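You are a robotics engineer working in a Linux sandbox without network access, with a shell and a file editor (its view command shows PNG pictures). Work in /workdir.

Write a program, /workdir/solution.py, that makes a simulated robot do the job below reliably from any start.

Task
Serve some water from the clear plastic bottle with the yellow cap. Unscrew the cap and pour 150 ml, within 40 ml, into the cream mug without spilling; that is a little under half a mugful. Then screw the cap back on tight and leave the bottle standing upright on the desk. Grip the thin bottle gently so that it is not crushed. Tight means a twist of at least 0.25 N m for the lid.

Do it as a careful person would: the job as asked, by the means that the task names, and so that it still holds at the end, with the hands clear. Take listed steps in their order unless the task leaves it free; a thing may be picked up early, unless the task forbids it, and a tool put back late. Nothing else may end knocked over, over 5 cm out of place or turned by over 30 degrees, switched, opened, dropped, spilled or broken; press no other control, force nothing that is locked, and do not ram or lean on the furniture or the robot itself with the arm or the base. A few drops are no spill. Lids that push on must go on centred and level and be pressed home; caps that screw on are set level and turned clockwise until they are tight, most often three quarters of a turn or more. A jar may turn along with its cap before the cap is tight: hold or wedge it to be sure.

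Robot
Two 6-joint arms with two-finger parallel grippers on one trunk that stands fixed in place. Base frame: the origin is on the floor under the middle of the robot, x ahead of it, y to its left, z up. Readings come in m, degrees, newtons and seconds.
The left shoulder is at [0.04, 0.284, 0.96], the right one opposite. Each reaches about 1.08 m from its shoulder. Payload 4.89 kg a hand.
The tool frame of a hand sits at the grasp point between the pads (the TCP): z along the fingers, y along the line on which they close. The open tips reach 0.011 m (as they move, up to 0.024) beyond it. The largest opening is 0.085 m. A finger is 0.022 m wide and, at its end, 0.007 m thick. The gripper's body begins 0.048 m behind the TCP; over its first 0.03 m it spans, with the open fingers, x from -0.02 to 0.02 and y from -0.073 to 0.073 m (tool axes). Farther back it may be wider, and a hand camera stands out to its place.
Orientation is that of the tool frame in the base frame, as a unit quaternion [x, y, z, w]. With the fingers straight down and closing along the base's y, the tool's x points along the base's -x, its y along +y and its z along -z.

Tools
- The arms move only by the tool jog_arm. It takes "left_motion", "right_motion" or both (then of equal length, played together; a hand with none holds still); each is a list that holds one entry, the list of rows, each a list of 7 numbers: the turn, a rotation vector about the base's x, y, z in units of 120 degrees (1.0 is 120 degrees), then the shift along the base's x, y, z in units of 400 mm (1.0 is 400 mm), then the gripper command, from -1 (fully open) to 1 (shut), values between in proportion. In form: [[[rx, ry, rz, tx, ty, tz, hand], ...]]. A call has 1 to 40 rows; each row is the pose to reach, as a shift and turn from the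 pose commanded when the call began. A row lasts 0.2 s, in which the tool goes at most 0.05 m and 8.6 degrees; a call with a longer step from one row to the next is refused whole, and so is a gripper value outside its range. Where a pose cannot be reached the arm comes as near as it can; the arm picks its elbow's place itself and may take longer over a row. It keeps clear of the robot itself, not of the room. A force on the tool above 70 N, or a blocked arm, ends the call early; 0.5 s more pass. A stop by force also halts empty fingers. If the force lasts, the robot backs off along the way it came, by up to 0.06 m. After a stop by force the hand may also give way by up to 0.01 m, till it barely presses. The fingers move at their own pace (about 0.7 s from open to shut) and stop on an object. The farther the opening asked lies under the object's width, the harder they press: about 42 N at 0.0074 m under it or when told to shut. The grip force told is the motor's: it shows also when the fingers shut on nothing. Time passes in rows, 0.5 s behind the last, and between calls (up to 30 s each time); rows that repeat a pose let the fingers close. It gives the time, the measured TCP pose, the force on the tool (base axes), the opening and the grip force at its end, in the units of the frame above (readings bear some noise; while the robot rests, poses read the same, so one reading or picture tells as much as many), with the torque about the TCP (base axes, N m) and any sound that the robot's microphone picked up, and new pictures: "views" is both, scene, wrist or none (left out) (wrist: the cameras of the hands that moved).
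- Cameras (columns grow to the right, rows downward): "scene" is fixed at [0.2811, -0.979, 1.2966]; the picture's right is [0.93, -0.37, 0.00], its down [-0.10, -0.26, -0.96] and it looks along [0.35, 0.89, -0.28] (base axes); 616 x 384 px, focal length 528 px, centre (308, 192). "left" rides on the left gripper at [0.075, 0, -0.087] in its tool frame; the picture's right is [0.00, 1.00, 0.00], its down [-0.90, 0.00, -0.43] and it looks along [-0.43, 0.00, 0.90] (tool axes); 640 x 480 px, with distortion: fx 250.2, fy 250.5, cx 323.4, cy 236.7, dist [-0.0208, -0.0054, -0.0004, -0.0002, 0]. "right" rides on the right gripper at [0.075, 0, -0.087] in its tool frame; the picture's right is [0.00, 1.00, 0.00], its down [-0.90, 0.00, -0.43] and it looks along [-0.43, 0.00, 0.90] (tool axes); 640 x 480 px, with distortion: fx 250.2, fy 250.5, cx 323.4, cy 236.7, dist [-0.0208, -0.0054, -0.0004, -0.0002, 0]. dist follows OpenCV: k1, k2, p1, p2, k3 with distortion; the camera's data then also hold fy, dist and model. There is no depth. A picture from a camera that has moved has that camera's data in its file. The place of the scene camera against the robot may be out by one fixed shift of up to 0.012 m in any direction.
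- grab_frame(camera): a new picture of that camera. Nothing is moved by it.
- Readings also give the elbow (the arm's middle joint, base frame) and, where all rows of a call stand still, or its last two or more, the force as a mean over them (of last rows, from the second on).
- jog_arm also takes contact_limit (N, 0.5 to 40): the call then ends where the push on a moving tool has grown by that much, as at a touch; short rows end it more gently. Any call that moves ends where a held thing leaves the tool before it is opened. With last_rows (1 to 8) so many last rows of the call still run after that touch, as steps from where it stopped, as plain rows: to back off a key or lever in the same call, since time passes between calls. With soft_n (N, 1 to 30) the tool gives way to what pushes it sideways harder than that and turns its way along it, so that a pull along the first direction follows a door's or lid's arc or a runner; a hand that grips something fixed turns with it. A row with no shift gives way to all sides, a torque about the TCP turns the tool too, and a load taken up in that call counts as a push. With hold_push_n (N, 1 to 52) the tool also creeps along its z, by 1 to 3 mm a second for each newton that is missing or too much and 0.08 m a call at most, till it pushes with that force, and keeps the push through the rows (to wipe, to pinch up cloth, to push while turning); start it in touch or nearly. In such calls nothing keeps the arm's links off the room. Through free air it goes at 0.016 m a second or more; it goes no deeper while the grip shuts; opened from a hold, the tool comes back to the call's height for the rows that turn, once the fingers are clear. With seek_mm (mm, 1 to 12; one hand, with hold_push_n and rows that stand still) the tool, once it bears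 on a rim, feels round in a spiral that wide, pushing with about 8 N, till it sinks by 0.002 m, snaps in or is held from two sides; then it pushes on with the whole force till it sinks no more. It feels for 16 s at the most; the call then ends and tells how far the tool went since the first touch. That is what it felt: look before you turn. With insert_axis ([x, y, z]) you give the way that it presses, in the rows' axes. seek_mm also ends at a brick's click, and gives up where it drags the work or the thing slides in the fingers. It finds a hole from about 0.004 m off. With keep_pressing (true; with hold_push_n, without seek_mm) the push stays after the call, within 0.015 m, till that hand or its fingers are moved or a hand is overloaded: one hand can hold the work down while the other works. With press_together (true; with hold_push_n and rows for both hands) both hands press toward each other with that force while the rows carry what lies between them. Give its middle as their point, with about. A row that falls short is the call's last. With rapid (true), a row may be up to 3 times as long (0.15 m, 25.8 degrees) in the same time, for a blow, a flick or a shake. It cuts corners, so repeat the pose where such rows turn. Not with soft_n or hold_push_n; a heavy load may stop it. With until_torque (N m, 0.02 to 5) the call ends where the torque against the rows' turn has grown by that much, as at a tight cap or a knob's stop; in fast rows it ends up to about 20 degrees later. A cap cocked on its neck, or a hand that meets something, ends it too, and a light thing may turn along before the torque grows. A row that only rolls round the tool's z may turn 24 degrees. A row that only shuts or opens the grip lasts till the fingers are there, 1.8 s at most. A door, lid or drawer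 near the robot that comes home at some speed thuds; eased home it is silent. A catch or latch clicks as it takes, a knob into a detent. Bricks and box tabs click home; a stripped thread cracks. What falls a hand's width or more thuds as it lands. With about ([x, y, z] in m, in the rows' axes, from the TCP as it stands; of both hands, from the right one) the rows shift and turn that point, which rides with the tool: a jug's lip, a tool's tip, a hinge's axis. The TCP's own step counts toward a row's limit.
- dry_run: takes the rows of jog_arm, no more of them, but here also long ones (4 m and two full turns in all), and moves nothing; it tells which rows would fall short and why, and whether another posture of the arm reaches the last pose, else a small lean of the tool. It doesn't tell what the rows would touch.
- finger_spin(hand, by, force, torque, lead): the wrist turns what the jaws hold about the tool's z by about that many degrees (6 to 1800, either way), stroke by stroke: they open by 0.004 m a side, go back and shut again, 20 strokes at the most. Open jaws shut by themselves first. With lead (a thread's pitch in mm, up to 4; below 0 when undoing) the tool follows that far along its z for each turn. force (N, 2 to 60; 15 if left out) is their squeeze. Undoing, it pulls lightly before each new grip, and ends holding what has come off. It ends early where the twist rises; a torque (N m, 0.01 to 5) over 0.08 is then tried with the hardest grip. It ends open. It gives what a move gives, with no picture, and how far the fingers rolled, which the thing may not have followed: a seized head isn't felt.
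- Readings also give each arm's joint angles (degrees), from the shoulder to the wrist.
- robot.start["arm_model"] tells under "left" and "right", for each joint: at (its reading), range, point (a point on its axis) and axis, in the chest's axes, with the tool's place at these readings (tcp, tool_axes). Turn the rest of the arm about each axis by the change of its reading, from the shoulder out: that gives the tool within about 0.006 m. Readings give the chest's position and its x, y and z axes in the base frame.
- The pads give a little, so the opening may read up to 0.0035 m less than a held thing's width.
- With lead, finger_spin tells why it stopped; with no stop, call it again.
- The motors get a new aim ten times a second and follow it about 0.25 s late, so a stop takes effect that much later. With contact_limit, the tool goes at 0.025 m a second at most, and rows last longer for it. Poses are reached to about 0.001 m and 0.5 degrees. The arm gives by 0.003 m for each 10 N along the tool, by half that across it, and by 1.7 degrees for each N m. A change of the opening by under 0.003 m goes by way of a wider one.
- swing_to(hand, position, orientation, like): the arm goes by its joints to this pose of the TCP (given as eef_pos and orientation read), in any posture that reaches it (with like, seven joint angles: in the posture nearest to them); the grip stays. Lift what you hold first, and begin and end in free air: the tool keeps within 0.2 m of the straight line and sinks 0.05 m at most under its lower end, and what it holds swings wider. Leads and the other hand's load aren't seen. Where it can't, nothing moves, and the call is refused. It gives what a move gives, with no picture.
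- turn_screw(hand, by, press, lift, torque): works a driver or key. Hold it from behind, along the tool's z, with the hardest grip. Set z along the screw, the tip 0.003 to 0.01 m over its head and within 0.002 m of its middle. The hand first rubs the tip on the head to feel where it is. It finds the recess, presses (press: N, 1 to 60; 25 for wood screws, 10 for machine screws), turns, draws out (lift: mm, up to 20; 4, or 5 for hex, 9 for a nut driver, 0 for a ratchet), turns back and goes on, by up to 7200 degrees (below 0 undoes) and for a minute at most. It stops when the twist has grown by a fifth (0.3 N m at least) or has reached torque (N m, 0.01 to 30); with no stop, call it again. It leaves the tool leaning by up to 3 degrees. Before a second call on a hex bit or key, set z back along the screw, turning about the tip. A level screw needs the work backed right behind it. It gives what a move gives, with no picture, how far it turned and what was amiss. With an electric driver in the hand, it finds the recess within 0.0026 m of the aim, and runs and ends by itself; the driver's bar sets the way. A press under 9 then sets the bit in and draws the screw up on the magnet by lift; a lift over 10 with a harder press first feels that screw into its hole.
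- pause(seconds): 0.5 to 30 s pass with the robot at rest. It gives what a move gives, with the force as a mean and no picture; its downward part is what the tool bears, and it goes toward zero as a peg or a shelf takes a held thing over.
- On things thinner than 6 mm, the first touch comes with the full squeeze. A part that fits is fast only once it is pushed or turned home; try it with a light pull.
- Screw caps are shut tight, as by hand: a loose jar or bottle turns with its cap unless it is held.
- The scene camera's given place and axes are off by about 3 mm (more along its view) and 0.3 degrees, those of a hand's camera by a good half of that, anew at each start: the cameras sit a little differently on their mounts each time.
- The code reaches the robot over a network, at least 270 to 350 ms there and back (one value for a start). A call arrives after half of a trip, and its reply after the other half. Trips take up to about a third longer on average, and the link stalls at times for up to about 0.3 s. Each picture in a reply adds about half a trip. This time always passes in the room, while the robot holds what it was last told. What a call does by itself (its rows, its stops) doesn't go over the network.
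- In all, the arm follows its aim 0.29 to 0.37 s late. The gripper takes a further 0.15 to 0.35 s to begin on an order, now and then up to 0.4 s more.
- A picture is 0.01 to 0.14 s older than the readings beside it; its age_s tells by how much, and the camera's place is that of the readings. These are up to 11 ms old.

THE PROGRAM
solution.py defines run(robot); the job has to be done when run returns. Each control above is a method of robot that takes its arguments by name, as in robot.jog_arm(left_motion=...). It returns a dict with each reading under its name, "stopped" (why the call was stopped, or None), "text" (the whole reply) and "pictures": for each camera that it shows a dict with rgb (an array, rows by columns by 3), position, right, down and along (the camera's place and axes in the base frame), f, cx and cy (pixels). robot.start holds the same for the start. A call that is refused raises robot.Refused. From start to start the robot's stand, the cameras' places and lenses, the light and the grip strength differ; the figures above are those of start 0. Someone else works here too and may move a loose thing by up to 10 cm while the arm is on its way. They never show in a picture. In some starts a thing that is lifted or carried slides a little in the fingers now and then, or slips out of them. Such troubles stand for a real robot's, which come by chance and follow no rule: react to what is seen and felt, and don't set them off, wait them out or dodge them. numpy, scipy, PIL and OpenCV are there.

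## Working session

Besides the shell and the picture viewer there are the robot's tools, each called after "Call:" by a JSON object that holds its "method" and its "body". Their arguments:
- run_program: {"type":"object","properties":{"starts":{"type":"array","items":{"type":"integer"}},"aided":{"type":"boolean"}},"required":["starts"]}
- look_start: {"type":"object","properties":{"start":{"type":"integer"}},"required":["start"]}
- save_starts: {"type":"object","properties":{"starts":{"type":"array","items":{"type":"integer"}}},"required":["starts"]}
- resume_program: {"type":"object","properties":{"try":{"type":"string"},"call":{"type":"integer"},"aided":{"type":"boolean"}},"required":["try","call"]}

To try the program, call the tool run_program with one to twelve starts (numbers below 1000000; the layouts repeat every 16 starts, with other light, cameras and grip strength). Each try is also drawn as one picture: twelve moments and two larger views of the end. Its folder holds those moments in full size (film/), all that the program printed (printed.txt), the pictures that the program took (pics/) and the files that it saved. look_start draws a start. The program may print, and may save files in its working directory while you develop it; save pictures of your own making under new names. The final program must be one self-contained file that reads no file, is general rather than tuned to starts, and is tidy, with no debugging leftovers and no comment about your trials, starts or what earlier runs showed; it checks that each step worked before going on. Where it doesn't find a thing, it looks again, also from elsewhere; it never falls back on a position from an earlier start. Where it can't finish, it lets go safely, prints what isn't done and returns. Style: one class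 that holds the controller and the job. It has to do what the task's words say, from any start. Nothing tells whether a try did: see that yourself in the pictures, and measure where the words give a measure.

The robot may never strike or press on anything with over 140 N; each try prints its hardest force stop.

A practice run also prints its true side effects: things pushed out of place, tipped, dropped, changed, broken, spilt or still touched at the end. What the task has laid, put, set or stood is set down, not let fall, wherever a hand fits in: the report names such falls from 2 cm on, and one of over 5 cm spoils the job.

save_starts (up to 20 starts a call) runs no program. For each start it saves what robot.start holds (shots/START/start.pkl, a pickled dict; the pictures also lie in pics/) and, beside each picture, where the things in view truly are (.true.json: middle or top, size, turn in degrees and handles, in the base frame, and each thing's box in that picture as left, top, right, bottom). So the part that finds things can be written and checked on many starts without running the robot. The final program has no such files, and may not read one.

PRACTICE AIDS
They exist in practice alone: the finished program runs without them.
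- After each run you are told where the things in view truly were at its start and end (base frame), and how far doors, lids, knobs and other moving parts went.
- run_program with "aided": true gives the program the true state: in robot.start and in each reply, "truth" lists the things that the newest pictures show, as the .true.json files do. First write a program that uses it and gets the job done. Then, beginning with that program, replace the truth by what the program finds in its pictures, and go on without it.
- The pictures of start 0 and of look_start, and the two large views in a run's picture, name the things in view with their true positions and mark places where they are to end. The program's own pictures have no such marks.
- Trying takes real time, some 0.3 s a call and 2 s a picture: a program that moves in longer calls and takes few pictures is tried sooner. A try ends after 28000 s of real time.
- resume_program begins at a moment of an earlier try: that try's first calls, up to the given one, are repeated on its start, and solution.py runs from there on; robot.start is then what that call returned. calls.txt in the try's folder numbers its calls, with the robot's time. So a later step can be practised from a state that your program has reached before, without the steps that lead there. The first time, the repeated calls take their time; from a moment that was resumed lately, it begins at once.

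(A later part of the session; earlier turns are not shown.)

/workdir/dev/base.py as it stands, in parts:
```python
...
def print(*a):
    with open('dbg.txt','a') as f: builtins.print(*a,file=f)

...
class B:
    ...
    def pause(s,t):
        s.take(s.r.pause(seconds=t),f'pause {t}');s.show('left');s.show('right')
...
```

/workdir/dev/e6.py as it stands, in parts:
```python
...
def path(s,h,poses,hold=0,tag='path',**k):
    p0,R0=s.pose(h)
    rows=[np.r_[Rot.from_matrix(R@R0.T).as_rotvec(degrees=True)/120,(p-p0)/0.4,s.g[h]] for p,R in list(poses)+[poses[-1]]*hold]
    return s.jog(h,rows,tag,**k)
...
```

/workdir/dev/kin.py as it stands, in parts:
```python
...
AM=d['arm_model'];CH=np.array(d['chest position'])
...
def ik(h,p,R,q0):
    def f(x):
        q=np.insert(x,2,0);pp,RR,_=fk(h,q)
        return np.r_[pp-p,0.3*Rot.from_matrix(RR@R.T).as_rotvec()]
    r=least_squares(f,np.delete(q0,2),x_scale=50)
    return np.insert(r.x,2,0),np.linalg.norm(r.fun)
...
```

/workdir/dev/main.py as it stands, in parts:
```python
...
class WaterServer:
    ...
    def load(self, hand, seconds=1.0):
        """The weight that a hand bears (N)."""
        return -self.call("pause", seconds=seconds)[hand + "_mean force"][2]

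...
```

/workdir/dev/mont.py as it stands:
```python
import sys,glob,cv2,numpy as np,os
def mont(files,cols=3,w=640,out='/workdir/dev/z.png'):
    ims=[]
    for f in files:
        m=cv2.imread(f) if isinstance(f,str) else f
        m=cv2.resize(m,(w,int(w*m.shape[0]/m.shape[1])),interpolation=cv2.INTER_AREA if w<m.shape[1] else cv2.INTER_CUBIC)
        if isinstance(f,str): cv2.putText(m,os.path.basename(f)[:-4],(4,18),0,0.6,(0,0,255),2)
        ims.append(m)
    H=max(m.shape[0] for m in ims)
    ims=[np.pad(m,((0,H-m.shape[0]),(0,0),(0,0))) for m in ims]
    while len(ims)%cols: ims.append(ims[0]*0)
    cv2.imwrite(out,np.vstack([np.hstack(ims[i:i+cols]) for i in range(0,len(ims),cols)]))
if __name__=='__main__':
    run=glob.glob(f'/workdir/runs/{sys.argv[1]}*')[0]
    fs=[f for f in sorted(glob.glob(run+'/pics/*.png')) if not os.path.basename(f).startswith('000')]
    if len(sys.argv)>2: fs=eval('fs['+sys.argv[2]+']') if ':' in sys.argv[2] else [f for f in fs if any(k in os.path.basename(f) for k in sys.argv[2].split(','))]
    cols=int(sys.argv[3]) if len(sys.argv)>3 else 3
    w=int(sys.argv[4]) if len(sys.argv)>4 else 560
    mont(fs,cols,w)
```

```bash
cd /workdir; sed -n '/^#74 /,/^#88 /p' runs/019_start9/dbg.txt | cut -c1-200; echo; sed -n '/^#127 /,$p' runs/019_start22/dbg.txt | cut -c1-200
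```

```text
#74 t=137 grip_bottle/set_opening/shift R [714.2, 66.0, 859.3] F[0.05, -0.05, -0.03] T-0.05 w67.8 g0.0 j0  
#75 t=139 squeeze/set_opening/shift R [714.2, 65.9, 859.3] F[0.23, -0.27, -0.01] T-0.04 w60.4 g12.0 j0  
#76 t=140 squeeze/set_opening/shift R [714.2, 65.8, 859.3] F[0.04, -0.42, -0.2] T-0.04 w60.1 g14.8 j0  
    @77 sight_ring [90.0, 0.2, 3.3] true mid [-3.3, -0.2, 3.6] wat:[717.0, 68.0, 856.0] yaw -11.0 tilt 0
#78 t=144 carry/move/shift R [714.0, 65.8, 887.8] F[-0.1, 0.4, -6.1] T0.04 w60.1 g14.6 j0  
    @79 sight_ring [89.6, 0.4, 3.0] true mid [-2.8, -0.1, 3.7] wat:[717.0, 68.0, 885.0] yaw -11.0 tilt 0
#80 t=150 carry/move/shift R [782.0, 92.3, 902.7] F[1.1, -1.0, 1.7] T-0.03 w63.8 g0.2 j-0 STOP row 13: touch 
    @81 sight_ring [48.0, 1.4, 4.4] true mid [-44.7, 0.4, 11.1] wat:[791.0, 99.0, 858.0] yaw -6.0 tilt 3
#82 t=153 carry/stand_bottle/load R [781.5, 92.2, 902.8] F[0.66, -1.06, 2.84] T-0.03 w56.4 g2.6 j-1  
#83 t=155 stand_bottle/set_opening/shift R [781.6, 92.1, 902.2] F[0.67, -0.66, 0.61] T-0.01 w70.4 g0.2 j-1  
#84 t=157 stand_bottle/set_opening/shift R [781.6, 92.1, 902.2] F[0.15, -0.29, -0.13] T0.01 w80.3 g0.1 j-1  
    @85 sight_ring [48.4, 8.0, 4.9] true mid [-46.2, 7.0, 11.4] wat:[795.0, 94.0, 856.0] yaw -7.0 tilt 0
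#86 t=160 stand_bottle/move/shift R [789.9, 90.8, 860.1] F[-0.2, 0.5, -0.4] T-0.04 w80.3 g0.0 j0  
#87 t=162 grip_bottle/set_opening/shift R [789.8, 90.6, 858.7] F[0.08, -0.16, -0.09] T0.01 w68.5 g0.0 j0  
#88 t=165 squeeze/set_opening/shift R [789.7, 90.5, 858.8] F[0.19, -0.4, 0.15] T0.05 w60.7 g15.0 j0  

#127 t=265 pass_mug/move/shift L [708.6, 56.6, 1021.4] F[-0.2, -0.9, -0.5] T0.0 w30.7 g46.4 j19 rg17.0  
    @128 sight_held_cap [-0.3, -1.2, 2.6] bias [1.4, -1.5, 1.9] true [-1.4, 0.4, 1.4] lid:[710.0, 57.0, 1020.0] yaw -180.0 tilt 0
#129 t=269 catch_thread/roll_left/shift L [709.6, 56.0, 1021.1] F[-0.9, 0.2, 0.0] T0.02 w30.7 g47.2 j168 rg16.5  
    @130 sight_held_cap [1.1, -1.2, 2.4] bias [1.4, -1.5, 1.9] true [-0.5, 0.3, 1.1] lid:[709.0, 56.0, 1020.0] yaw -31.0 tilt 0
#131 t=271 seat_cap/move/shift L [711.0, 57.2, 994.8] F[0.3, 0.0, -0.2] T-0.01 w30.7 g46.5 j167 rg16.6  
    @132 sight_held_cap [1.0, -1.3, 2.3] bias [1.4, -1.5, 1.9] true [-1.3, -0.2, 0.8] lid:[710.0, 58.0, 994.0] yaw -31.0 tilt 0
#133 t=273 seat_cap/move/shift L [712.0, 57.7, 986.5] F[-0.5, -1.3, -0.1] T-0.03 w30.7 g46.7 j167 rg16.7  
#134 t=277 catch_thread/seat_cap/shift L [711.6, 57.6, 964.0] F[0.1, -0.6, -4.9] T0.0 w30.7 g46.9 j167 rg16.3 STOP row 13: touch 
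#135 t=281 screw_on/catch_thread/shift L [710.8, 57.8, 962.7] F[-2.7, 0.0, 4.4] T0.07 w30.7 g46.4 j48 rg16.7  
#136 t=282 catch_thread/cap_lifts/shift L [711.2, 58.1, 962.9] F[-0.4, 0.1, -1.8] T0.02 w30.7 g46.4 j48 rg16.8 STOP row 5: touch 
#137 t=288 screw_on/tighten/shift L [712.1, 58.5, 961.0] F[0.8, 0.3, -1.2] T-0.2 w30.7 g47.2 j-99 rg17.0 STOP row 22: the torque grew by the amount asked 
#138 t=289 screw_on/tighten/shift L [712.1, 58.5, 960.9] F[0.04, -0.02, -0.23] T0.23 w30.7 g46.7 j-102 rg16.5  
#139 t=291 screw_on/tighten/shift L [712.1, 58.4, 960.8] F[-0.08, -0.15, -0.08] T0.27 w30.7 g46.9 j-107 rg17.0  
#140 t=293 screw_on/tighten/shift L [712.8, 58.7, 961.0] F[-0.53, -1.37, -2.38] T0.37 w30.7 g46.2 j-110 rg16.5  
#141 t=294 screw_on/tighten/shift L [712.7, 58.5, 960.9] F[-0.94, -0.93, -0.59] T0.42 w30.7 g46.2 j-113 rg16.7  
#142 t=296 screw_on/tighten/shift L [712.6, 58.4, 960.9] F[-0.73, -0.71, 0.07] T0.45 w30.7 g46.9 j-115 rg16.5  
#143 t=298 screw_on/set_opening/shift L [712.6, 58.4, 960.8] F[-0.12, -0.17, -0.22] T-0.04 w48.3 g0.1 j-115 rg17.0  
#144 t=300 screw_on/shift L [711.9, 58.9, 1010.2] F[0.6, -0.4, -0.7] T0.0 w48.3 g0.0 j-115 rg16.2  
    @145 sight_ring [89.8, 0.5, 2.8] true mid [-4.7, -0.3, 2.4] wat:[711.0, 58.0, 857.0] yaw -10.0 tilt 0
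    @146 cap_gap 3.4 lid:[712.0, 58.0, 960.0] yaw 48.0 tilt 0 wat:[711.0, 58.0, 857.0] yaw -10.0 tilt 0
#147 t=303 let_go/set_opening/shift R [709.2, 56.5, 861.7] F[0.02, -0.07, -0.22] T-0.01 w85.3 g0.0 j0  
#148 t=305 let_go/shift R [608.9, -13.1, 861.9] F[-0.4, -0.8, 0.4] T0.0 w85.3 g0.1 j0  
#149 t=306 let_go/shift L [712.0, 58.6, 1050.0] F[-0.6, -0.1, 1.1] T-0.02 w48.3 g0.0 j-115 rg0.1  
```

View /workdir/runs/019_start9/film.png

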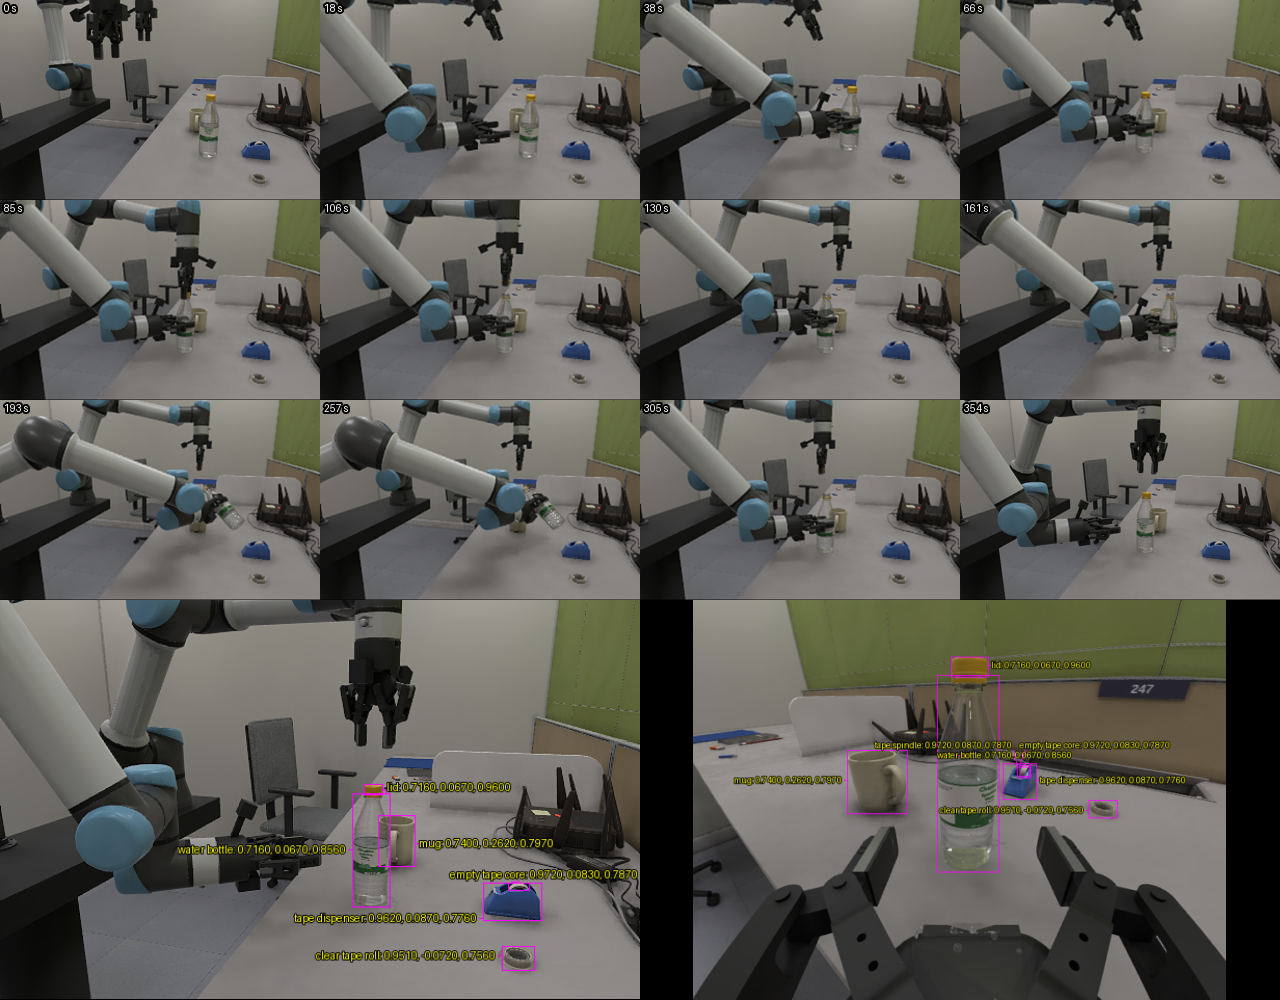

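```bash
cd /workdir; for d in runs/016* runs/017* runs/019*; do echo -n "${d#runs/} "; grep note_bottle $d/dbg.txt | sed -E 's/.*@([0-9]+) note_bottle \[([^]]*)\] lid:\[([0-9.-]+), ([0-9.-]+).*/\3,\4/' | uniq | tr '\n' ' '; grep sight_mug $d/dbg.txt | sed -E 's/.*mug:\[([0-9.-]+), ([0-9.-]+).*/m\1,\2/' | uniq | tr '\n' ' '; grep working_spot $d/dbg.txt; done
```

```text
016_start0 800.0,50.0 m740.0,262.0     @23 working_spot [713.0, 59.5, 747.9]
017_start1 800.0,0.0 m740.0,212.0     @20 working_spot [698.8, 22.6, 751.1]
017_start2 800.0,-50.0 m740.0,162.0     @22 working_spot [681.7, -18.3, 748.0]
017_start4 800.0,0.0 m740.0,212.0     @22 working_spot [699.1, 21.3, 750.9]
017_start5 800.0,-50.0 m740.0,162.0     @24 working_spot [689.4, 0.2, 751.6]
017_start6 800.0,50.0 m740.0,262.0     @20 working_spot [712.8, 66.9, 752.9]
017_start7 800.0,0.0 m740.0,212.0     @20 working_spot [704.3, 38.0, 747.5]
019_start10 800.0,0.0 m740.0,212.0     @23 working_spot [704.6, 41.3, 747.2]
019_start11 800.0,-50.0 m740.0,162.0     @20 working_spot [689.9, 3.0, 748.8]
019_start12 800.0,0.0 m740.0,212.0     @20 working_spot [706.5, 45.8, 749.2]
019_start13 800.0,-50.0 m740.0,162.0     @20 working_spot [690.9, 2.3, 749.7]
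019_start14 800.0,-50.0 m740.0,162.0     @20 working_spot [693.9, 8.3, 749.1]
019_start15 800.0,-50.0 m740.0,162.0     @20 working_spot [689.8, 0.6, 750.0]
019_start19 800.0,50.0 m740.0,262.0     @22 working_spot [721.7, 91.0, 750.4]
019_start20 800.0,0.0 m740.0,212.0     @20 working_spot [703.3, 38.1, 746.8]
019_start21 800.0,-50.0 m740.0,162.0     @23 working_spot [692.5, 11.3, 748.5]
019_start22 800.0,50.0 m740.0,262.0     @20 working_spot [712.7, 58.1, 750.3]
019_start8 800.0,-50.0 m740.0,162.0     @23 working_spot [689.9, 1.1, 749.8]
019_start9 800.0,50.0 m740.0,262.0     @21 working_spot [715.6, 68.6, 747.3]
```

```bash
cd /workdir; grep -n "^#5[5-9] \|^#60 " runs/017_start6/dbg.txt | cut -c1-120; cat > solution.py <<'EOF'
import numpy as np
def run(robot):
    for w in (0.058,0.057,0.056,0.0553,0.0545):
        g=1-2*w/0.085
        r=robot.jog_arm(right_motion=[[[0,0,0,0,0,0,g]]*4])
        print(w,r['right_width'],r['right_grasp_force'],[l for l in r['text'].split('\n') if not l.startswith(('left','right','chest','time'))])
    robot.pause(seconds=5)
EOF
```

```text
55:#55 t=99 pour/roll_left/shift L [720.9, 71.1, 1020.1] F[-0.2, -0.5, -0.2] T0.0 w31.3 g43.2 j20 rg15.2  
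56:#56 t=102 pass_mug/move/shift L [660.0, 275.8, 1033.0] F[0.2, 0.2, 0.6] T-0.01 w31.3 g43.1 j1 rg15.9  
57:#57 t=104 pass_mug/move/shift L [720.7, 446.5, 1033.6] F[-0.3, -0.3, 0.2] T0.04 w31.3 g43.0 j-14 rg16.3  
```

Call:
{"method": "resume_program", "body": {"try": "017_start6", "call": 57}}

```text
start 6: the program ran to its end; ended at 116 s after 6 calls; force stops 0; side effects: bottle is still touched; bottle/cap is still touched; picture: runs/020_start6/film.png
truly, at the start (base frame, m): water bottle middle [0.8, 0.05, 0.856], turned 0.0 degrees; mug middle [0.74, 0.262, 0.797], turned -90.0 degrees; lid middle [0.8, 0.05, 0.96], turned 0.0 degrees
truly, at the end (base frame, m): water bottle middle [0.72, 0.071, 0.856], turned 0.0 degrees; mug middle [0.74, 0.262, 0.797], turned -90.0 degrees; lid middle [0.72, 0.447, 1.019], turned -178.0 degrees; tape dispenser middle [0.962, 0.087, 0.776], turned -90.0 degrees; empty tape core middle [0.972, 0.083, 0.787], turned 100.0 degrees; tape spindle middle [0.972, 0.087, 0.787], turned 90.0 degrees; tape end middle [0.927, -0.071, 0.756], slid to 0.0 (shut 0.0, open 0.09); clear tape roll middle [0.951, -0.072, 0.756], turned -90.0 degrees; front right aerial middle [1.02, 0.453, 0.82], turned to -16.2 degrees (shut 0.0, open -75.0); network plug middle [1.026, 0.529, 0.779], turned -99.0 degrees; network cable middle [1.111, 0.165, 0.745]; right aerial middle [1.108, 0.412, 0.824], turned to -5.1 degrees (shut 0.0, open -75.0); sticky note middle [1.09, 0.565, 0.814], turned -88.0 degrees; router power plug middle [1.048, 0.623, 0.777], turned -99.0 degrees
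truly, parts that move: cable flap turns from 0 (shut) to 100 (open) degrees: 27 at the start, 27 to 27 on the way, 27 at the end; front right aerial turns from 0 (shut) to -75 (open) degrees: -16.2 at the start, -16.2 to -16.2 on the way, -16.2 at the end; right aerial turns from 0 (shut) to -75 (open) degrees: -5.1 at the start, -5.1 to -5.1 on the way, -5.1 at the end; tape end slides from 0 (shut) to 90 (open) mm: 0 at the start, 0 to 0 on the way, 0 at the end
0.058 0.0612 19.4 []
0.057 0.0605 24.0 []
0.056 0.0605 23.8 []
0.0553 0.0605 27.1 []
0.0545 0.06 38.8 []
```

```bash
cd /workdir; cat > solution.py <<'EOF'
import numpy as np
def run(robot):
    for w in (0.052,0.04,0.0):
        g=1-2*w/0.085
        r=robot.jog_arm(right_motion=[[[0,0,0,0,0,0,g]]*4])
        print(w,r['right_width'],r['right_grasp_force'],[l for l in r['text'].split('\n') if not l.startswith(('left','right','chest','time'))])
    r=robot.pause(seconds=5);print(r['right_width'],r['right_grasp_force'])
    r=robot.jog_arm(right_motion=[[[0,0,0,0,0,0,-1]]*6])
EOF
```

```text
(no output)
```

Call:
{"method": "resume_program", "body": {"try": "017_start6", "call": 57}}

```text
start 6: the program ran to its end; ended at 114 s after 5 calls; force stops 0; side effects: bottle/cap is still touched; picture: runs/021_start6/film.png
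truly, at the start (base frame, m): water bottle middle [0.8, 0.05, 0.856], turned 0.0 degrees; mug middle [0.74, 0.262, 0.797], turned -90.0 degrees; lid middle [0.8, 0.05, 0.96], turned 0.0 degrees
truly, at the end (base frame, m): water bottle middle [0.72, 0.071, 0.856], turned 0.0 degrees; mug middle [0.74, 0.262, 0.797], turned -90.0 degrees; lid middle [0.72, 0.447, 1.019], turned -178.0 degrees; tape dispenser middle [0.962, 0.087, 0.776], turned -90.0 degrees; empty tape core middle [0.972, 0.083, 0.787], turned 100.0 degrees; tape spindle middle [0.972, 0.087, 0.787], turned 90.0 degrees; tape end middle [0.927, -0.071, 0.756], slid to 0.0 (shut 0.0, open 0.09); clear tape roll middle [0.951, -0.072, 0.756], turned -90.0 degrees; front right aerial middle [1.02, 0.453, 0.82], turned to -16.2 degrees (shut 0.0, open -75.0); network plug middle [1.026, 0.529, 0.779], turned -99.0 degrees; network cable middle [1.111, 0.165, 0.745]; sticky note middle [1.09, 0.565, 0.814], turned -88.0 degrees
truly, parts that move: tape end slides from 0 (shut) to 90 (open) mm: 0 at the start, 0 to 0 on the way, 0 at the end; front right aerial turns from 0 (shut) to -75 (open) degrees: -16.2 at the start, -16.2 to -16.2 on the way, -16.2 at the end
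0.052 0.06 35.7 []
0.04 0.06 35.5 []
0.0 0.06 36.6 []
0.06 36.2
```

```bash
cd /workdir; grep "tighten\|screw_on/set_op" runs/019_start13/dbg.txt | cut -c1-140; cat > solution.py <<'EOF'
import numpy as np
def run(robot):
    def jog(rows,**k): return robot.jog_arm(left_motion=[rows],**k)
    jog([[0,0,0,0,0,0,1]]*6)
    out=[]
    for i in range(14):
        a=2.0/120
        r=jog([[0,0,a,0,0,0,1]]*4)
        out.append((r['left_wrist_torque'][2],r['right_wrist_torque'][2]))
    print(out,r['right_grasp_force'])
EOF
```

```text
#121 t=280 screw_on/tighten/shift L [688.4, 4.0, 973.8] F[-1.1, 0.7, 0.8] T-0.22 w31.7 g46.0 j-84 rg15.4 STOP row 20: the torque grew by the
#122 t=282 screw_on/tighten/shift L [688.5, 3.9, 973.7] F[-0.09, -0.18, 0.33] T0.24 w31.7 g45.8 j-87 rg15.8  
#123 t=284 screw_on/tighten/shift L [688.5, 3.9, 973.7] F[0.05, 0.02, 0.08] T0.3 w31.7 g46.0 j-91 rg15.3  
#124 t=286 screw_on/tighten/shift L [688.6, 3.9, 973.7] F[-0.11, -0.2, -0.01] T0.34 w31.7 g45.8 j-94 rg15.8  
#125 t=288 screw_on/tighten/shift L [689.2, 3.6, 973.6] F[-1.46, 1.16, 0.35] T0.36 w31.7 g45.5 j-96 rg15.4  
#126 t=289 screw_on/tighten/shift L [689.0, 3.9, 973.5] F[-0.65, 0.54, 0.14] T0.39 w31.7 g46.0 j-99 rg15.5  
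#127 t=291 screw_on/tighten/shift L [689.0, 3.9, 973.5] F[-0.49, -0.14, -0.08] T0.33 w31.7 g45.9 j-101 rg15.7  
#128 t=293 screw_on/tighten/shift L [688.1, 3.5, 973.4] F[0.51, -0.81, -0.14] T0.41 w31.7 g45.5 j-103 rg15.7  
#129 t=295 screw_on/tighten/shift L [688.8, 4.3, 973.6] F[-0.43, -1.59, -0.18] T0.38 w31.7 g46.1 j-106 rg14.2  
#130 t=297 screw_on/set_opening/shift L [688.8, 4.3, 973.6] F[-0.01, -0.29, -0.04] T0.0 w48.1 g0.0 j-106 rg13.8  
```

Call:
{"method": "resume_program", "body": {"try": "019_start13", "call": 130}}

```text
start 13: the program ran to its end; ended at 319 s after 15 calls; force stops 0; side effects: bottle is still touched; bottle/cap is still touched; picture: runs/022_start13/film.png
truly, at the start (base frame, m): water bottle middle [0.8, -0.05, 0.856], turned 0.0 degrees; mug middle [0.74, 0.162, 0.797], turned -90.0 degrees; lid middle [0.8, -0.05, 0.96], turned 0.0 degrees
truly, at the end (base frame, m): water bottle middle [0.689, 0.004, 0.857], turned -7.0 degrees; mug middle [0.74, 0.162, 0.797], turned -90.0 degrees; lid middle [0.689, 0.003, 0.96], turned 87.0 degrees; tape dispenser middle [0.962, -0.013, 0.776], turned -90.0 degrees; tape spindle middle [0.972, -0.013, 0.787], turned 90.0 degrees; empty tape core middle [0.972, -0.017, 0.787], turned 100.0 degrees; tape end middle [0.927, -0.171, 0.756], slid to 0.0 (shut 0.0, open 0.09); clear tape roll middle [0.951, -0.172, 0.756], turned -90.0 degrees; network cable middle [1.111, 0.065, 0.745]
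truly, parts that move: cable flap turns from 0 (shut) to 100 (open) degrees: 27 at the start, 27 to 27 on the way, 27 at the end; front right aerial turns from 0 (shut) to -75 (open) degrees: -16.2 at the start, -16.2 to -16.2 on the way, -16.2 at the end; right aerial turns from 0 (shut) to -75 (open) degrees: -5.1 at the start, -5.1 to -5.1 on the way, -5.1 at the end; rear right aerial turns from 0 (shut) to 75 (open) degrees: 8.5 at the start, 8.5 to 8.5 on the way, 8.5 at the end; tape end slides from 0 (shut) to 90 (open) mm: 0 at the start, 0 to 0 on the way, 0 at the end
[(-0.46, 0.45), (-0.43, 0.44), (-0.4, 0.42), (-0.35, 0.37), (-0.3, 0.32), (-0.27, 0.29), (-0.27, 0.26), (-0.22, 0.21), (-0.15, 0.16), (-0.14, 0.14), (0.0, 0.09), (-0.05, 0.06), (-0.05, 0.04), (0.01, 0.04)] 11.9
```

```bash
cd /workdir; cat > solution.py <<'EOF'
import numpy as np
def run(robot):
    def jog(rows,**k): return robot.jog_arm(left_motion=[rows],**k)
    def lid(tag):
        r=robot.grab_frame(camera='left');T=[t for t in r['truth'] if t['name']=='lid']
        if not T: r=robot.grab_frame(camera='scene');T=[t for t in r['truth'] if t['name']=='lid']
        print(tag,[(t['centre'],t['tilt']) for t in T]);return np.array(T[0]['centre'])
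    def go(p,g,step=0.03):
        r=robot.pause(seconds=0.5);d=np.array(p)-r['left_eef_pos'];n=int(np.ceil(np.linalg.norm(d)/step))
        return jog([[0,0,0,*(d*(i+1)/n/0.4),g] for i in range(n)])
    op=1-2*0.034/0.085
    for k in range(5):
        d=np.array([[0,0,0],[0,-0.02,0],[0,0.03,0],[-0.01,-0.02,0],[0.01,0.02,0]][k])
        r=jog([[0,0,0,*(d*min(i+1,3)/0.4),op] for i in range(6)])
        print([l for l in r['text'].split('\n') if not l.startswith(('left','right','chest','time'))])
        jog([[0,0,0,0,0,0,-0.3]]*3)
        c=lid(k)
        go(c+[0,0,0.08],-0.3);go([c[0],c[1],0.775],-0.3,0.01);r=jog([[0,0,0,0,0,0,1]]*5);print(r['left_width'],r['left_contact_force'])
        go([c[0],c[1],0.85],1);go([0.70,0.42,1.03],1);lid('held')
EOF
```

```text
(no output)
```

Call:
{"method": "resume_program", "body": {"try": "017_start6", "call": 57, "aided": true}}

```text
start 6: the program ran to its end; ended at 211 s after 65 calls; force stops 0; side effects: bottle is still touched; bottle/cap is still touched; bottle/cap was dropped, not set down; picture: runs/023_start6/film.png
truly, at the start (base frame, m): water bottle middle [0.8, 0.05, 0.856], turned 0.0 degrees; mug middle [0.74, 0.262, 0.797], turned -90.0 degrees; lid middle [0.8, 0.05, 0.96], turned 0.0 degrees
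truly, at the end (base frame, m): water bottle middle [0.72, 0.071, 0.857], turned 0.0 degrees; mug middle [0.74, 0.262, 0.797], turned -90.0 degrees; lid middle [0.7, 0.42, 1.013], turned 167.0 degrees; tape dispenser middle [0.962, 0.087, 0.776], turned -90.0 degrees; empty tape core middle [0.972, 0.083, 0.787], turned 100.0 degrees; tape spindle middle [0.972, 0.087, 0.787], turned 90.0 degrees; tape end middle [0.927, -0.071, 0.756], slid to 0.0 (shut 0.0, open 0.09); clear tape roll middle [0.951, -0.072, 0.756], turned -90.0 degrees; front right aerial middle [1.02, 0.453, 0.82], turned to -16.2 degrees (shut 0.0, open -75.0); network plug middle [1.026, 0.529, 0.779], turned -99.0 degrees; network cable middle [1.111, 0.165, 0.745]
truly, parts that move: tape end slides from 0 (shut) to 90 (open) mm: 0 at the start, 0 to 0 on the way, 0 at the end; front right aerial turns from 0 (shut) to -75 (open) degrees: -16.2 at the start, -16.2 to -16.2 on the way, -16.2 at the end; right aerial turns from 0 (shut) to -75 (open) degrees: -5.1 at the start, -5.1 to -5.1 on the way, -5.1 at the end; router power button slides from 0 (shut) to 2 (open) mm: -0 at the start, -0 to -0 on the way, -0 at the end; front left aerial turns from 0 (shut) to 75 (open) degrees: 63.7 at the start, 63.7 to 63.7 on the way, 63.7 at the end
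['heard: thud']
0 [([0.72, 0.447, 0.756], 0)]
0.0314 [0.5, -0.8, 0.3]
held [([0.7, 0.42, 1.01], 0)]
['heard: thud']
1 [([0.699, 0.421, 0.756], 0)]
0.0311 [-1.0, -0.9, -0.5]
held [([0.641, 0.427, 0.756], 0)]
[]
2 [([0.641, 0.427, 0.756], 0)]
0.0314 [-0.1, 0.3, 0.2]
held [([0.7, 0.42, 1.013], 0)]
['heard: thud']
3 [([0.683, 0.349, 0.756], 180)]
0.0312 [0.6, 0.0, 0.3]
held [([0.699, 0.419, 1.013], 179)]
['heard: thud']
4 [([0.731, 0.494, 0.756], 180)]
0.0315 [-0.2, 0.5, 0.9]
held [([0.7, 0.42, 1.013], 179)]
```

```bash
cd /workdir; ls runs/023_start6/pics | grep png | tr '\n' ' '; python3 - <<'EOF'
import sys,glob,cv2,numpy as np
sys.path.insert(0,'dev')
from mont import mont
fs=sorted(glob.glob('runs/023_start6/pics/*left.png'))[-10:]
ims=[]
for i,f in enumerate(fs):
    m=cv2.imread(f);h=cv2.cvtColor(m,cv2.COLOR_BGR2HSV);k=((h[...,1]>130)&(h[...,0]>12)&(h[...,0]<28)&(h[...,2]>70)).astype(np.uint8)
    k[:60]=0
    n,l,st,c=cv2.connectedComponentsWithStats(k);j=1+st[1:,4].argmax();x,y=c[j].astype(int);r=int(max(st[j,2],st[j,3])*0.9)
    ims.append(m[max(y-r,0):y+r,max(x-r,0):x+r])
mont(ims,5,300)
EOF
```

```text
079_left.png 091_left.png 095_left.png 107_left.png 110_left.png 122_left.png 125_left.png 137_left.png 141_left.png 152_left.png 
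```

View /workdir/dev/z.png

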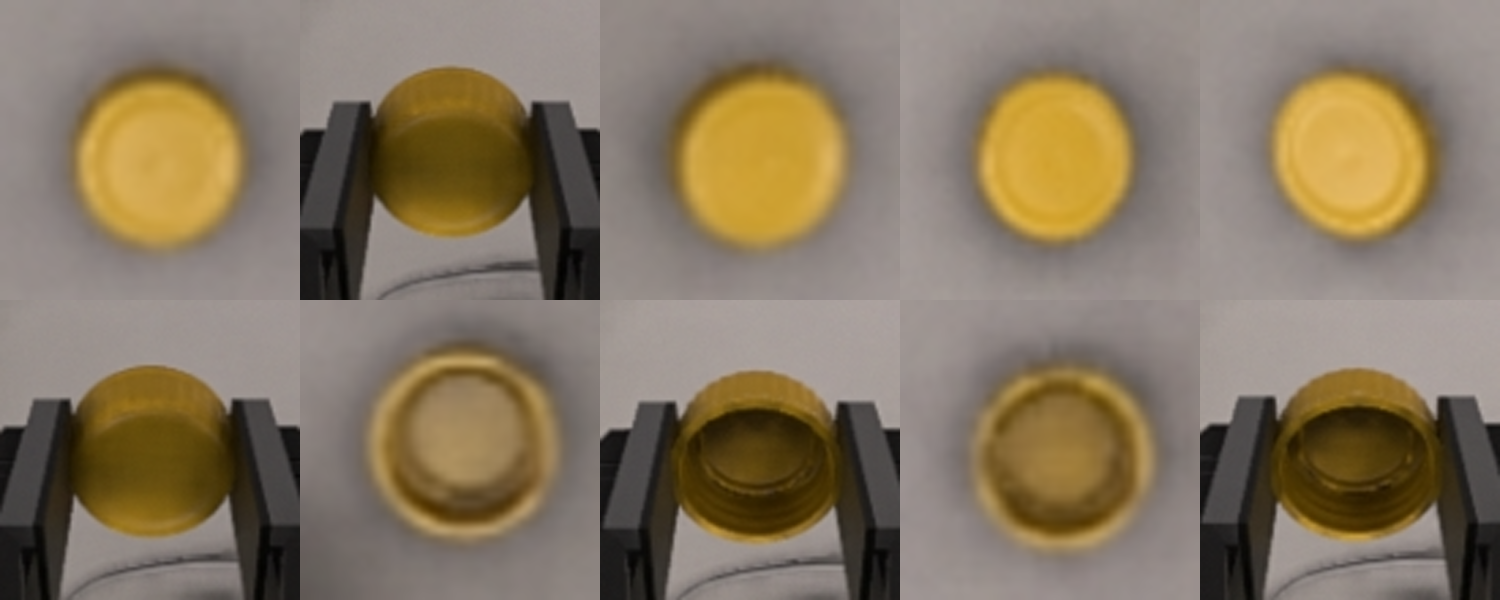

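```bash
cd /workdir; python3 - <<'EOF'
import pickle
s=pickle.load(open('shots/0/start.pkl','rb'))
for j in s['arm_model']['left']['joints']: print(j)
print({k:v for k,v in s['arm_model']['left'].items() if k!='joints'})
EOF
cat dev/kin.py | head -40; cat > solution.py <<'EOF'
import numpy as np
from scipy.spatial.transform import Rotation as R
def run(robot):
    st=robot.pause(seconds=0.5);p0=np.array(st['left_eef_pos']);R0=R.from_quat(st['left_orientation'])
    def down(yaw,lean): return R.from_euler('z',yaw,degrees=True)*R.from_euler('y',-lean,degrees=True)*R.from_matrix(np.diag([-1.,1,-1]))
    def row(p,r): return [*((r*R0.inv()).as_rotvec(degrees=True)/120),*((np.array(p)-p0)/0.4),1]
    def test(p,r):
        mid=[p[0],p[1],0.9]
        t=robot.dry_run(left_motion=[[row(mid,r),row(p,r)]])['text']
        return t
    for p,r in [((0.78,0.284,0.775),(0,0)),((0.84,0.284,0.775),(0,0)),((0.9,0.284,0.775),(0,0)),((0.95,0.284,0.775),(0,0)),((0.8,0.284,0.98),(0,0)),((0.84,0.284,0.98),(0,0)),
        ((0.68,0.48,0.775),(90,35)),((0.68,0.48,0.775),(90,-55)),((0.68,0.48,0.775),(0,35)),((0.68,0.48,0.775),(0,-55)),((0.68,0.48,0.775),(-90,35)),((0.68,0.48,0.775),(-90,-55))]:
        print(p,r,test(p,down(*r))[:260].replace('\n',' | '))
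EOF
```

```text
import pickle,numpy as np
from scipy.spatial.transform import Rotation as Rot
from scipy.optimize import least_squares
d=pickle.load(open('/workdir/shots/0/start.pkl','rb'))
AM=d['arm_model'];CH=np.array(d['chest position'])
def fk(h,q):
    m=AM[h];R=np.eye(3);t=np.zeros(3);pts=[]
    for i in range(7):
        a=np.array(m['axis'][i]);p=np.array(m['point'][i])
        pts.append(R@p+t+CH)
        if i==2: continue
        Ri=Rot.from_rotvec(a/np.linalg.norm(a)*np.radians(q[i]-m['at'][i])).as_matrix()
        t=R@(p-Ri@p)+t;R=R@Ri
    return R@np.array(m['tcp'])+t+CH,R@np.array(m['tool_axes']).T,pts
def ik(h,p,R,q0):
    def f(x):
        q=np.insert(x,2,0);pp,RR,_=fk(h,q)
        return np.r_[pp-p,0.3*Rot.from_matrix(RR@R.T).as_rotvec()]
    r=least_squares(f,np.delete(q0,2),x_scale=50)
    return np.insert(r.x,2,0),np.linalg.norm(r.fun)
def side(az,pitch=0,roll=0):
    az,pitch=np.radians([az,pitch])
    z=np.array([np.cos(az)*np.cos(pitch),np.sin(az)*np.cos(pitch),-np.sin(pitch)])
    x=np.array([0,0,1.])-z*z[2];x/=np.linalg.norm(x)
    return np.c_[x,np.cross(z,x),z]@Rot.from_euler('z',roll,degrees=True).as_matrix()
def allik(h,p,R):
    rng=np.random.default_rng(0);S=[];rg=np.array(AM[h]['range'])
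    for k in range(40):
        q,e=ik(h,p,R,rng.uniform(rg[:,0],rg[:,1]))
        q=(q-rg[:,0]+1e-6)%360+rg[:,0]
        if e<1e-4 and (q<=rg[:,1]+1e-3).all() and not any(abs(q-s).max()<1 for s in S): S.append(q)
    return S
if __name__=='__main__':
    np.set_printoptions(precision=3,suppress=True,linewidth=200)
    for az,pi in [(0,0),(30,0),(45,0),(60,0),(90,0),(0,30),(30,30),(0,45)]:
        for q in allik('right',np.array([0.8,0,0.84]),side(az,pi)):
            P=fk('right',q)[2]
            print(az,pi,q.round(0),'elbow',P[3],'w1',P[4],'w2',P[5],'w3',P[6])Traceback (most recent call last):
  File "<stdin>", line 3, in <module>
KeyError: 'joints'
```

Call:
{"method": "resume_program", "body": {"try": "017_start6", "call": 57}}

```text
start 6: the program ran to its end; ended at 106 s after 13 calls; force stops 0; side effects: bottle is still touched; bottle/cap is still touched; picture: runs/024_start6/film.png
truly, at the start (base frame, m): water bottle middle [0.8, 0.05, 0.856], turned 0.0 degrees; mug middle [0.74, 0.262, 0.797], turned -90.0 degrees; lid middle [0.8, 0.05, 0.96], turned 0.0 degrees
truly, at the end (base frame, m): water bottle middle [0.72, 0.071, 0.857], turned 0.0 degrees; mug middle [0.74, 0.262, 0.797], turned -90.0 degrees; lid middle [0.72, 0.447, 1.019], turned -178.0 degrees; tape dispenser middle [0.962, 0.087, 0.776], turned -90.0 degrees; empty tape core middle [0.972, 0.083, 0.787], turned 100.0 degrees; tape spindle middle [0.972, 0.087, 0.787], turned 90.0 degrees; tape end middle [0.927, -0.071, 0.756], slid to 0.0 (shut 0.0, open 0.09); clear tape roll middle [0.951, -0.072, 0.756], turned -90.0 degrees; front right aerial middle [1.02, 0.453, 0.82], turned to -16.2 degrees (shut 0.0, open -75.0); network plug middle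 [1.026, 0.529, 0.779], turned -99.0 degrees; network cable middle [1.111, 0.165, 0.745]; sticky note middle [1.09, 0.565, 0.814], turned -88.0 degrees
truly, parts that move: tape end slides from 0 (shut) to 90 (open) mm: 0 at the start, 0 to 0 on the way, 0 at the end; front right aerial turns from 0 (shut) to -75 (open) degrees: -16.2 at the start, -16.2 to -16.2 on the way, -16.2 at the end
(0.78, 0.284, 0.775) (0, 0) every row is in reach
(0.84, 0.284, 0.775) (0, 0) every row is in reach
(0.9, 0.284, 0.775) (0, 0) every row is in reach
(0.95, 0.284, 0.775) (0, 0) every row is in reach
(0.8, 0.284, 0.98) (0, 0) every row is in reach
(0.84, 0.284, 0.98) (0, 0) every row is in reach
(0.68, 0.48, 0.775) (90, 35) every row is in reach
(0.68, 0.48, 0.775) (90, -55) every row is in reach
(0.68, 0.48, 0.775) (0, 35) every row is in reach
(0.68, 0.48, 0.775) (0, -55) every row is in reach
(0.68, 0.48, 0.775) (-90, 35) every row is in reach
(0.68, 0.48, 0.775) (-90, -55) every row is in reach
```

```bash
cd /workdir; cat > solution.py <<'EOF'
import numpy as np
from scipy.spatial.transform import Rotation as R
def run(robot):
    st=robot.pause(seconds=0.5)
    def down(yaw,lean): return R.from_euler('z',yaw,degrees=True)*R.from_euler('y',-lean,degrees=True)*R.from_matrix(np.diag([-1.,1,-1]))
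    def go(p,r):
        nonlocal st
        p0=np.array(st['left_eef_pos']);R0=R.from_quat(st['left_orientation']);d=np.array(p)-p0;t=(r*R0.inv()).as_rotvec(degrees=True)
        n=int(max(np.linalg.norm(d)/0.02,np.linalg.norm(t)/7)+1)
        st=robot.jog_arm(left_motion=[[[*(t*(i+1)/n/120),*(d*(i+1)/n/0.4),1] for i in range(n)]])
        print(p,((np.array(st['left_eef_pos'])-p)*1000).round(1),(r*R.from_quat(st['left_orientation']).inv()).as_rotvec(degrees=True).round(1),st['left_joint angles'],st['stopped'],[l[:150] for l in st['text'].split('\n') if not l.startswith(('left_','right','chest','time'))])
    for x in (0.76,0.80,0.84,0.87,0.89):
        for z in (1.035,0.975): go((x,0.36,z),down(0,0))
EOF
```

```text
(no output)
```

Call:
{"method": "resume_program", "body": {"try": "017_start6", "call": 57}}

```text
start 6: the program ran to its end; ended at 119 s after 11 calls; force stops 0; side effects: bottle is still touched; bottle/cap is still touched; picture: runs/025_start6/film.png
truly, at the start (base frame, m): water bottle middle [0.8, 0.05, 0.856], turned 0.0 degrees; mug middle [0.74, 0.262, 0.797], turned -90.0 degrees; lid middle [0.8, 0.05, 0.96], turned 0.0 degrees
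truly, at the end (base frame, m): water bottle middle [0.72, 0.071, 0.857], turned 0.0 degrees; mug middle [0.74, 0.262, 0.797], turned -90.0 degrees; lid middle [0.89, 0.36, 0.964], turned -178.0 degrees; front right aerial middle [1.02, 0.453, 0.82], turned to -16.2 degrees (shut 0.0, open -75.0); tape dispenser middle [0.962, 0.087, 0.776], turned -90.0 degrees; empty tape core middle [0.972, 0.083, 0.787], turned 100.0 degrees; tape spindle middle [0.972, 0.087, 0.787], turned 90.0 degrees; tape end middle [0.927, -0.071, 0.756], slid to 0.0 (shut 0.0, open 0.09); network plug middle [1.026, 0.529, 0.779], turned -99.0 degrees; clear tape roll middle [0.951, -0.072, 0.756], turned -90.0 degrees; adapter lead plug middle [1.111, 0.372, 0.763], turned -149.0 degrees; sticky note middle [1.09, 0.565, 0.814], turned -88.0 degrees; adapter cord middle [1.134, 0.352, 0.753]; power adapter middle [1.148, 0.311, 0.764], turned -59.0 degrees; wireless router middle [1.142, 0.536, 0.782], turned -99.0 degrees; mains cord middle [1.169, 0.276, 0.746]
truly, parts that move: tape end slides from 0 (shut) to 90 (open) mm: 0 at the start, 0 to 0 on the way, 0 at the end; front right aerial turns from 0 (shut) to -75 (open) degrees: -16.2 at the start, -16.2 to -16.2 on the way, -16.2 at the end
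(0.76, 0.36, 1.035) [-0.3 -0.3  0.1] [0.  0.1 0.2] [-6.1, 28.3, 0.0, 70.1, 98.5, 90.0, -6.2] None ["left joints allow a turn about the tool's z of: [170.0, -180.0]"]
(0.76, 0.36, 0.975) [-0.1 -0.3 -0.6] [ 0.   0.1 -0.3] [-6.1, 30.1, 0.0, 76.4, 106.6, 89.9, -5.8] None ["left joints allow a turn about the tool's z of: [170.0, -180.0]"]
(0.8, 0.36, 1.035) [0.1 0.  0.6] [0. 0. 0.] [-5.8, 34.3, 0.0, 60.6, 94.9, 90.0, -5.8] None ["left joints allow a turn about the tool's z of: [170.0, -180.0]"]
(0.8, 0.36, 0.975) [ 0.5  0.  -0.7] [0.  0.  0.2] [-5.8, 35.8, 0.0, 67.2, 103.0, 90.0, -5.9] None ["left joints allow a turn about the tool's z of: [170.0, -180.0]"]
(0.84, 0.36, 1.035) [-0.6 -0.2 -0.2] [ 0.   0.  -0.3] [-5.5, 40.9, 0.0, 49.8, 90.6, 90.0, -5.1] None ["left joints allow a turn about the tool's z of: [170.0, -180.0]"]
(0.84, 0.36, 0.975) [1.1 0.2 0.6] [ 0.  -0.1  0.2] [-5.5, 42.0, 0.0, 56.5, 98.5, 90.0, -5.6] None ["left joints allow a turn about the tool's z of: [170.0, -180.0]"]
(0.87, 0.36, 1.035) [-0.6 -0.4 -0.9] [ 0.  -0.1  0.2] [-5.2, 46.8, 0.0, 39.5, 86.1, 90.0, -5.4] None ["left joints allow a turn about the tool's z of: [170.0, -180.0]"]
(0.87, 0.36, 0.975) [ 0.1 -0.5  0.7] [ 0.  -0.1 -0.3] [-5.2, 47.0, 0.0, 47.6, 94.6, 90.0, -4.9] None ["left joints allow a turn about the tool's z of: [170.0, -180.0]"]
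(0.89, 0.36, 1.035) [-0.5  0.9 -0.2] [0.  0.  0.2] [-5.2, 51.4, 0.0, 31.0, 82.4, 90.0, -5.4] None ["left joints allow a turn about the tool's z of: [170.0, -180.0]"]
(0.89, 0.36, 0.975) [ 0.8 -0.1  0.9] [ 0.2  0.2 -0.5] [-5.2, 50.7, 0.0, 41.0, 91.9, 89.7, -4.9] None ["left joints allow a turn about the tool's z of: [170.0, -180.0]"]
```

```bash
cd /workdir; python3 - <<'EOF'
import sys;sys.path.insert(0,'dev')
from kin import *
np.set_printoptions(precision=2,suppress=True,linewidth=200)
print(AM['left']['range'])
D=np.diag([-1.,1,-1])
for p in [(0.8,0.05,1.035),(0.8,0,1.035),(0.8,-0.05,1.035),(0.8,-0.05,0.975),(0.89,0.36,1.035),(0.72,0.07,1.035)]:
    q,e=ik('left',np.array(p),D,np.array([0,30,0,60,90,90,0.]));print(p,q,round(e,4))
EOF
grep -il "short\|reach" runs/00*/printed.txt runs/00*/dbg.txt 2>/dev/null; grep -ih "short\|reach" runs/00*/printed.txt | cut -c1-330 | head -12; ls dev
```

```text
[[-170.0, 170.0], [-95.0, 112.0], [0.0, 0.0], [2.0, 164.0], [-66.0, 273.0], [-170.0, 170.0], [-175.0, 175.0]]
(0.8, 0.05, 1.035) [17.25 50.36  0.   32.92 83.28 90.01 17.24] 0.0
(0.8, 0, 1.035) [20.52 57.56  0.   19.31 76.87 90.01 20.51] 0.0
(0.8, -0.05, 1.035) [23.52 67.53  0.   -0.   68.69 89.85 23.51] 0.0093
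(0.8, -0.05, 0.975) [23.63 63.5   0.   16.61 80.11 90.01 23.62] 0.0
(0.89, 0.36, 1.035) [-5.12 51.61  0.   30.61 82.22 90.01 -5.13] 0.0
(0.72, 0.07, 1.035) [17.61 35.09  0.   59.41 94.5  90.01 17.6 ] 0.0
all_left.png
all_right.png
all_scene.png
base.py
brief.py
cal.py
col.py
col2.py
col3.py
e1.py
e10.py
e2.py
e3.py
e4.py
e5.py
e6.py
e7.py
e8.py
e9.py
ev_ring.py
fmt.sh
kin.py
last.sh
lib2.py
logs.py
main.py
main_v1.py
mk.sh
mont.py
ov.py
ov2.py
prof.py
short.py
t.py
trace.py
tv.py
vol.py
z.png
```

```bash
cd /workdir; sed -n '/@68 \|^#69 /,/^#72 /p;/^#95 /,/^#120 /p' runs/019_start11/dbg.txt | grep -v "load\|sight_mug" | cut -c1-150; echo;  sed -n '/^#62 /,/^#78 /p' runs/019_start21/dbg.txt | grep -v "load\|sight_mug"| cut -c1-150; python3 dev/ev_ring.py 019_start11 019_start21 019_start22 019_start9 019_start8
```

```text
    @95 served 191@82.4 full 4.85
#96 t=205 pour/tilt_to R [829.2, 114.0, 894.3] F[-0.1, -0.6, -3.4] T-0.01 w60.3 g10.5 j-56  
    @97 sight_ring [86.2, 2.7, -3.2] true mid [-8.0, 0.3, -1.3] wat:[834.0, 109.0, 890.0] yaw 25.0 tilt 55
    @98 served 183@55.0 full 4.85
#99 t=225 pour/right_bottle/tilt_to R [851.7, 100.0, 934.1] F[0.4, -0.9, -3.1] T-0.04 w60.0 g10.3 j-4  
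    @100 sight_ring [85.3, 1.2, -3.6] true mid [-8.1, -0.2, -0.8] wat:[851.0, 99.0, 926.0] yaw 10.0 tilt 3
#101 t=230 carry/move/shift R [822.8, 49.1, 921.0] F[0.5, -0.3, -3.1] T0.03 w60.0 g10.1 j-2  
    @102 sight_ring [85.1, 1.3, -3.8] true mid [-8.0, -0.6, -0.2] wat:[822.0, 49.0, 913.0] yaw 3.0 tilt 2
#103 t=235 carry/move/shift R [757.1, 12.4, 907.2] F[0.1, 0.3, -3.1] T-0.01 w60.0 g9.6 j-2  
    @104 sight_ring [85.6, 1.3, -3.6] true mid [-8.3, -0.5, -0.5] wat:[756.0, 12.0, 899.0] yaw -4.0 tilt 3
#105 t=240 carry/move/shift R [685.4, 2.7, 892.9] F[0.8, -0.6, -2.1] T0.0 w60.0 g10.3 j-2  
    @106 sight_ring [85.2, 1.3, -3.8] true mid [-7.9, 0.3, -0.3] wat:[685.0, 2.0, 885.0] yaw -11.0 tilt 2
#108 t=245 stand_bottle/move/shift R [686.4, 3.6, 872.3] F[0.3, 0.3, -3.4] T0.01 w60.0 g10.5 j-2  
#109 t=247 pour/stand_bottle/shift R [687.1, 3.3, 865.5] F[0.5, -0.1, -3.4] T-0.03 w60.0 g10.1 j-2 STOP row 6: touch 
#110 t=249 pour/stand_bottle/shift R [686.8, 2.8, 865.4] F[0.02, -0.09, -1.62] T0.04 w60.0 g10.3 j-2  
#111 t=251 pour/stand_bottle/shift R [686.7, 2.6, 865.6] F[-0.47, -0.41, 2.48] T0.0 w60.0 g10.0 j-2  
#112 t=254 stand_bottle/set_opening/shift R [686.6, 2.6, 865.8] F[-0.06, 0.17, -0.52] T0.0 w70.2 g0.1 j-2  
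#113 t=256 stand_bottle/set_opening/shift R [686.6, 2.6, 865.8] F[-0.01, -0.12, -0.19] T0.01 w79.8 g0.0 j-2  
    @114 sight_ring [83.8, 3.5, -12.1] true mid [-10.0, 1.4, -3.6] wat:[684.0, -1.0, 856.0] yaw -10.0 tilt 0
#115 t=258 stand_bottle/move/shift R [682.0, -3.3, 859.3] F[0.8, -0.3, 0.5] T-0.02 w79.8 g0.0 j0  
#116 t=260 grip_bottle/set_opening/shift R [681.9, -3.1, 859.4] F[0.18, -0.2, 0.09] T0.01 w68.1 g0.0 j0  
#117 t=262 squeeze/set_opening/shift R [681.7, -2.9, 859.6] F[0.03, 0.07, 0.15] T-0.02 w59.9 g10.3 j0  
#118 t=265 squeeze/set_opening/shift R [681.6, -2.9, 859.6] F[-0.13, -0.1, -0.03] T0.0 w59.7 g16.3 j0  
    @119 sight_ring [91.2, 1.4, 4.0] true mid [-2.6, -0.2, 3.1] wat:[684.0, -1.0, 857.0] yaw -10.0 tilt 0
#120 t=268 pass_mug/move/shift L [659.9, 179.2, 1030.5] F[-0.3, -0.2, 0.3] T0.0 w31.1 g50.2 j10 rg16.8  

019_start11
   cap  -2.1 0.5 -0.8s -2.0s 0.7 0.6 0.8 1.1 -1.2 1.1 1.6 | xy [-0.3 -1.4]
   off  0.8 0.2 0.8 0.6 0.6 -1.5 -2.2 -1.7 -2.2 -7.6 2.0 | xy [-0. -1.]
   tilt 0.3 0.6 0.2 1.0 -0.6 | xy [ 0.4 -0.8]
019_start21
   cap  1.8 4.2 4.3 4.0 4.0 1.9 4.7 3.6 | xy [-1.5  0.1]
   off  4.7 0.5s -6.0s 4.1 2.1s -1.7s 4.9 5.0 4.5 5.5 5.1 3.2 3.5 3.4 3.6 -1.5 4.4 | xy [-0.7  0.5]
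   tilt 4.9 5.7 4.0 5.4 4.4 | xy [-1.5  0.5]
019_start22
   cap  -3.6 -0.9 -4.6s -11.2s -0.7 -1.2 -1.2 -0.9 -3.8 -1.5 -0.7 | xy [1.3 1.8]
   off  -1.7 -1.3 -1.4 -1.5 -1.6 -1.5 -1.5 -2.1 -2.3 -3.9 -1.2 | xy [1.7 1.7]
   tilt -1.2 -2.2 -2.1 -1.7 -1.7 | xy [1.1 1.7]
019_start9
   cap  2.9 4.7 5.5 5.3 5.2 3.3 4.5 4.8 | xy [-1.8  1.9]
   off  3.6 2.9s -2.2(8)s 4.8 4.4 -1.8(10)s -1.4s 5.0 4.9 4.5 4.5 5.4 5.7 5.2 4.1 4.6 1.3 3.6 | xy [-1.   1.8]
   tilt 4.9 5.2 5.6 5.1 7.5 | xy [-0.3  2.5]
019_start8
   cap  -2.6 -0.3 -1.9 -0.9 -1.1 -2.6 0.4 -0.3 | xy [-0.1 -0.5]
   off  -0.2 -0.4 0.0 0.2 0.0 0.3 0.7 0.5 0.2 -4.0 0.5 | xy [ 0.4 -0.6]
   tilt -0.2 0.1 1.3 0.1 1.4 | xy [ 0.2 -0.6]
```

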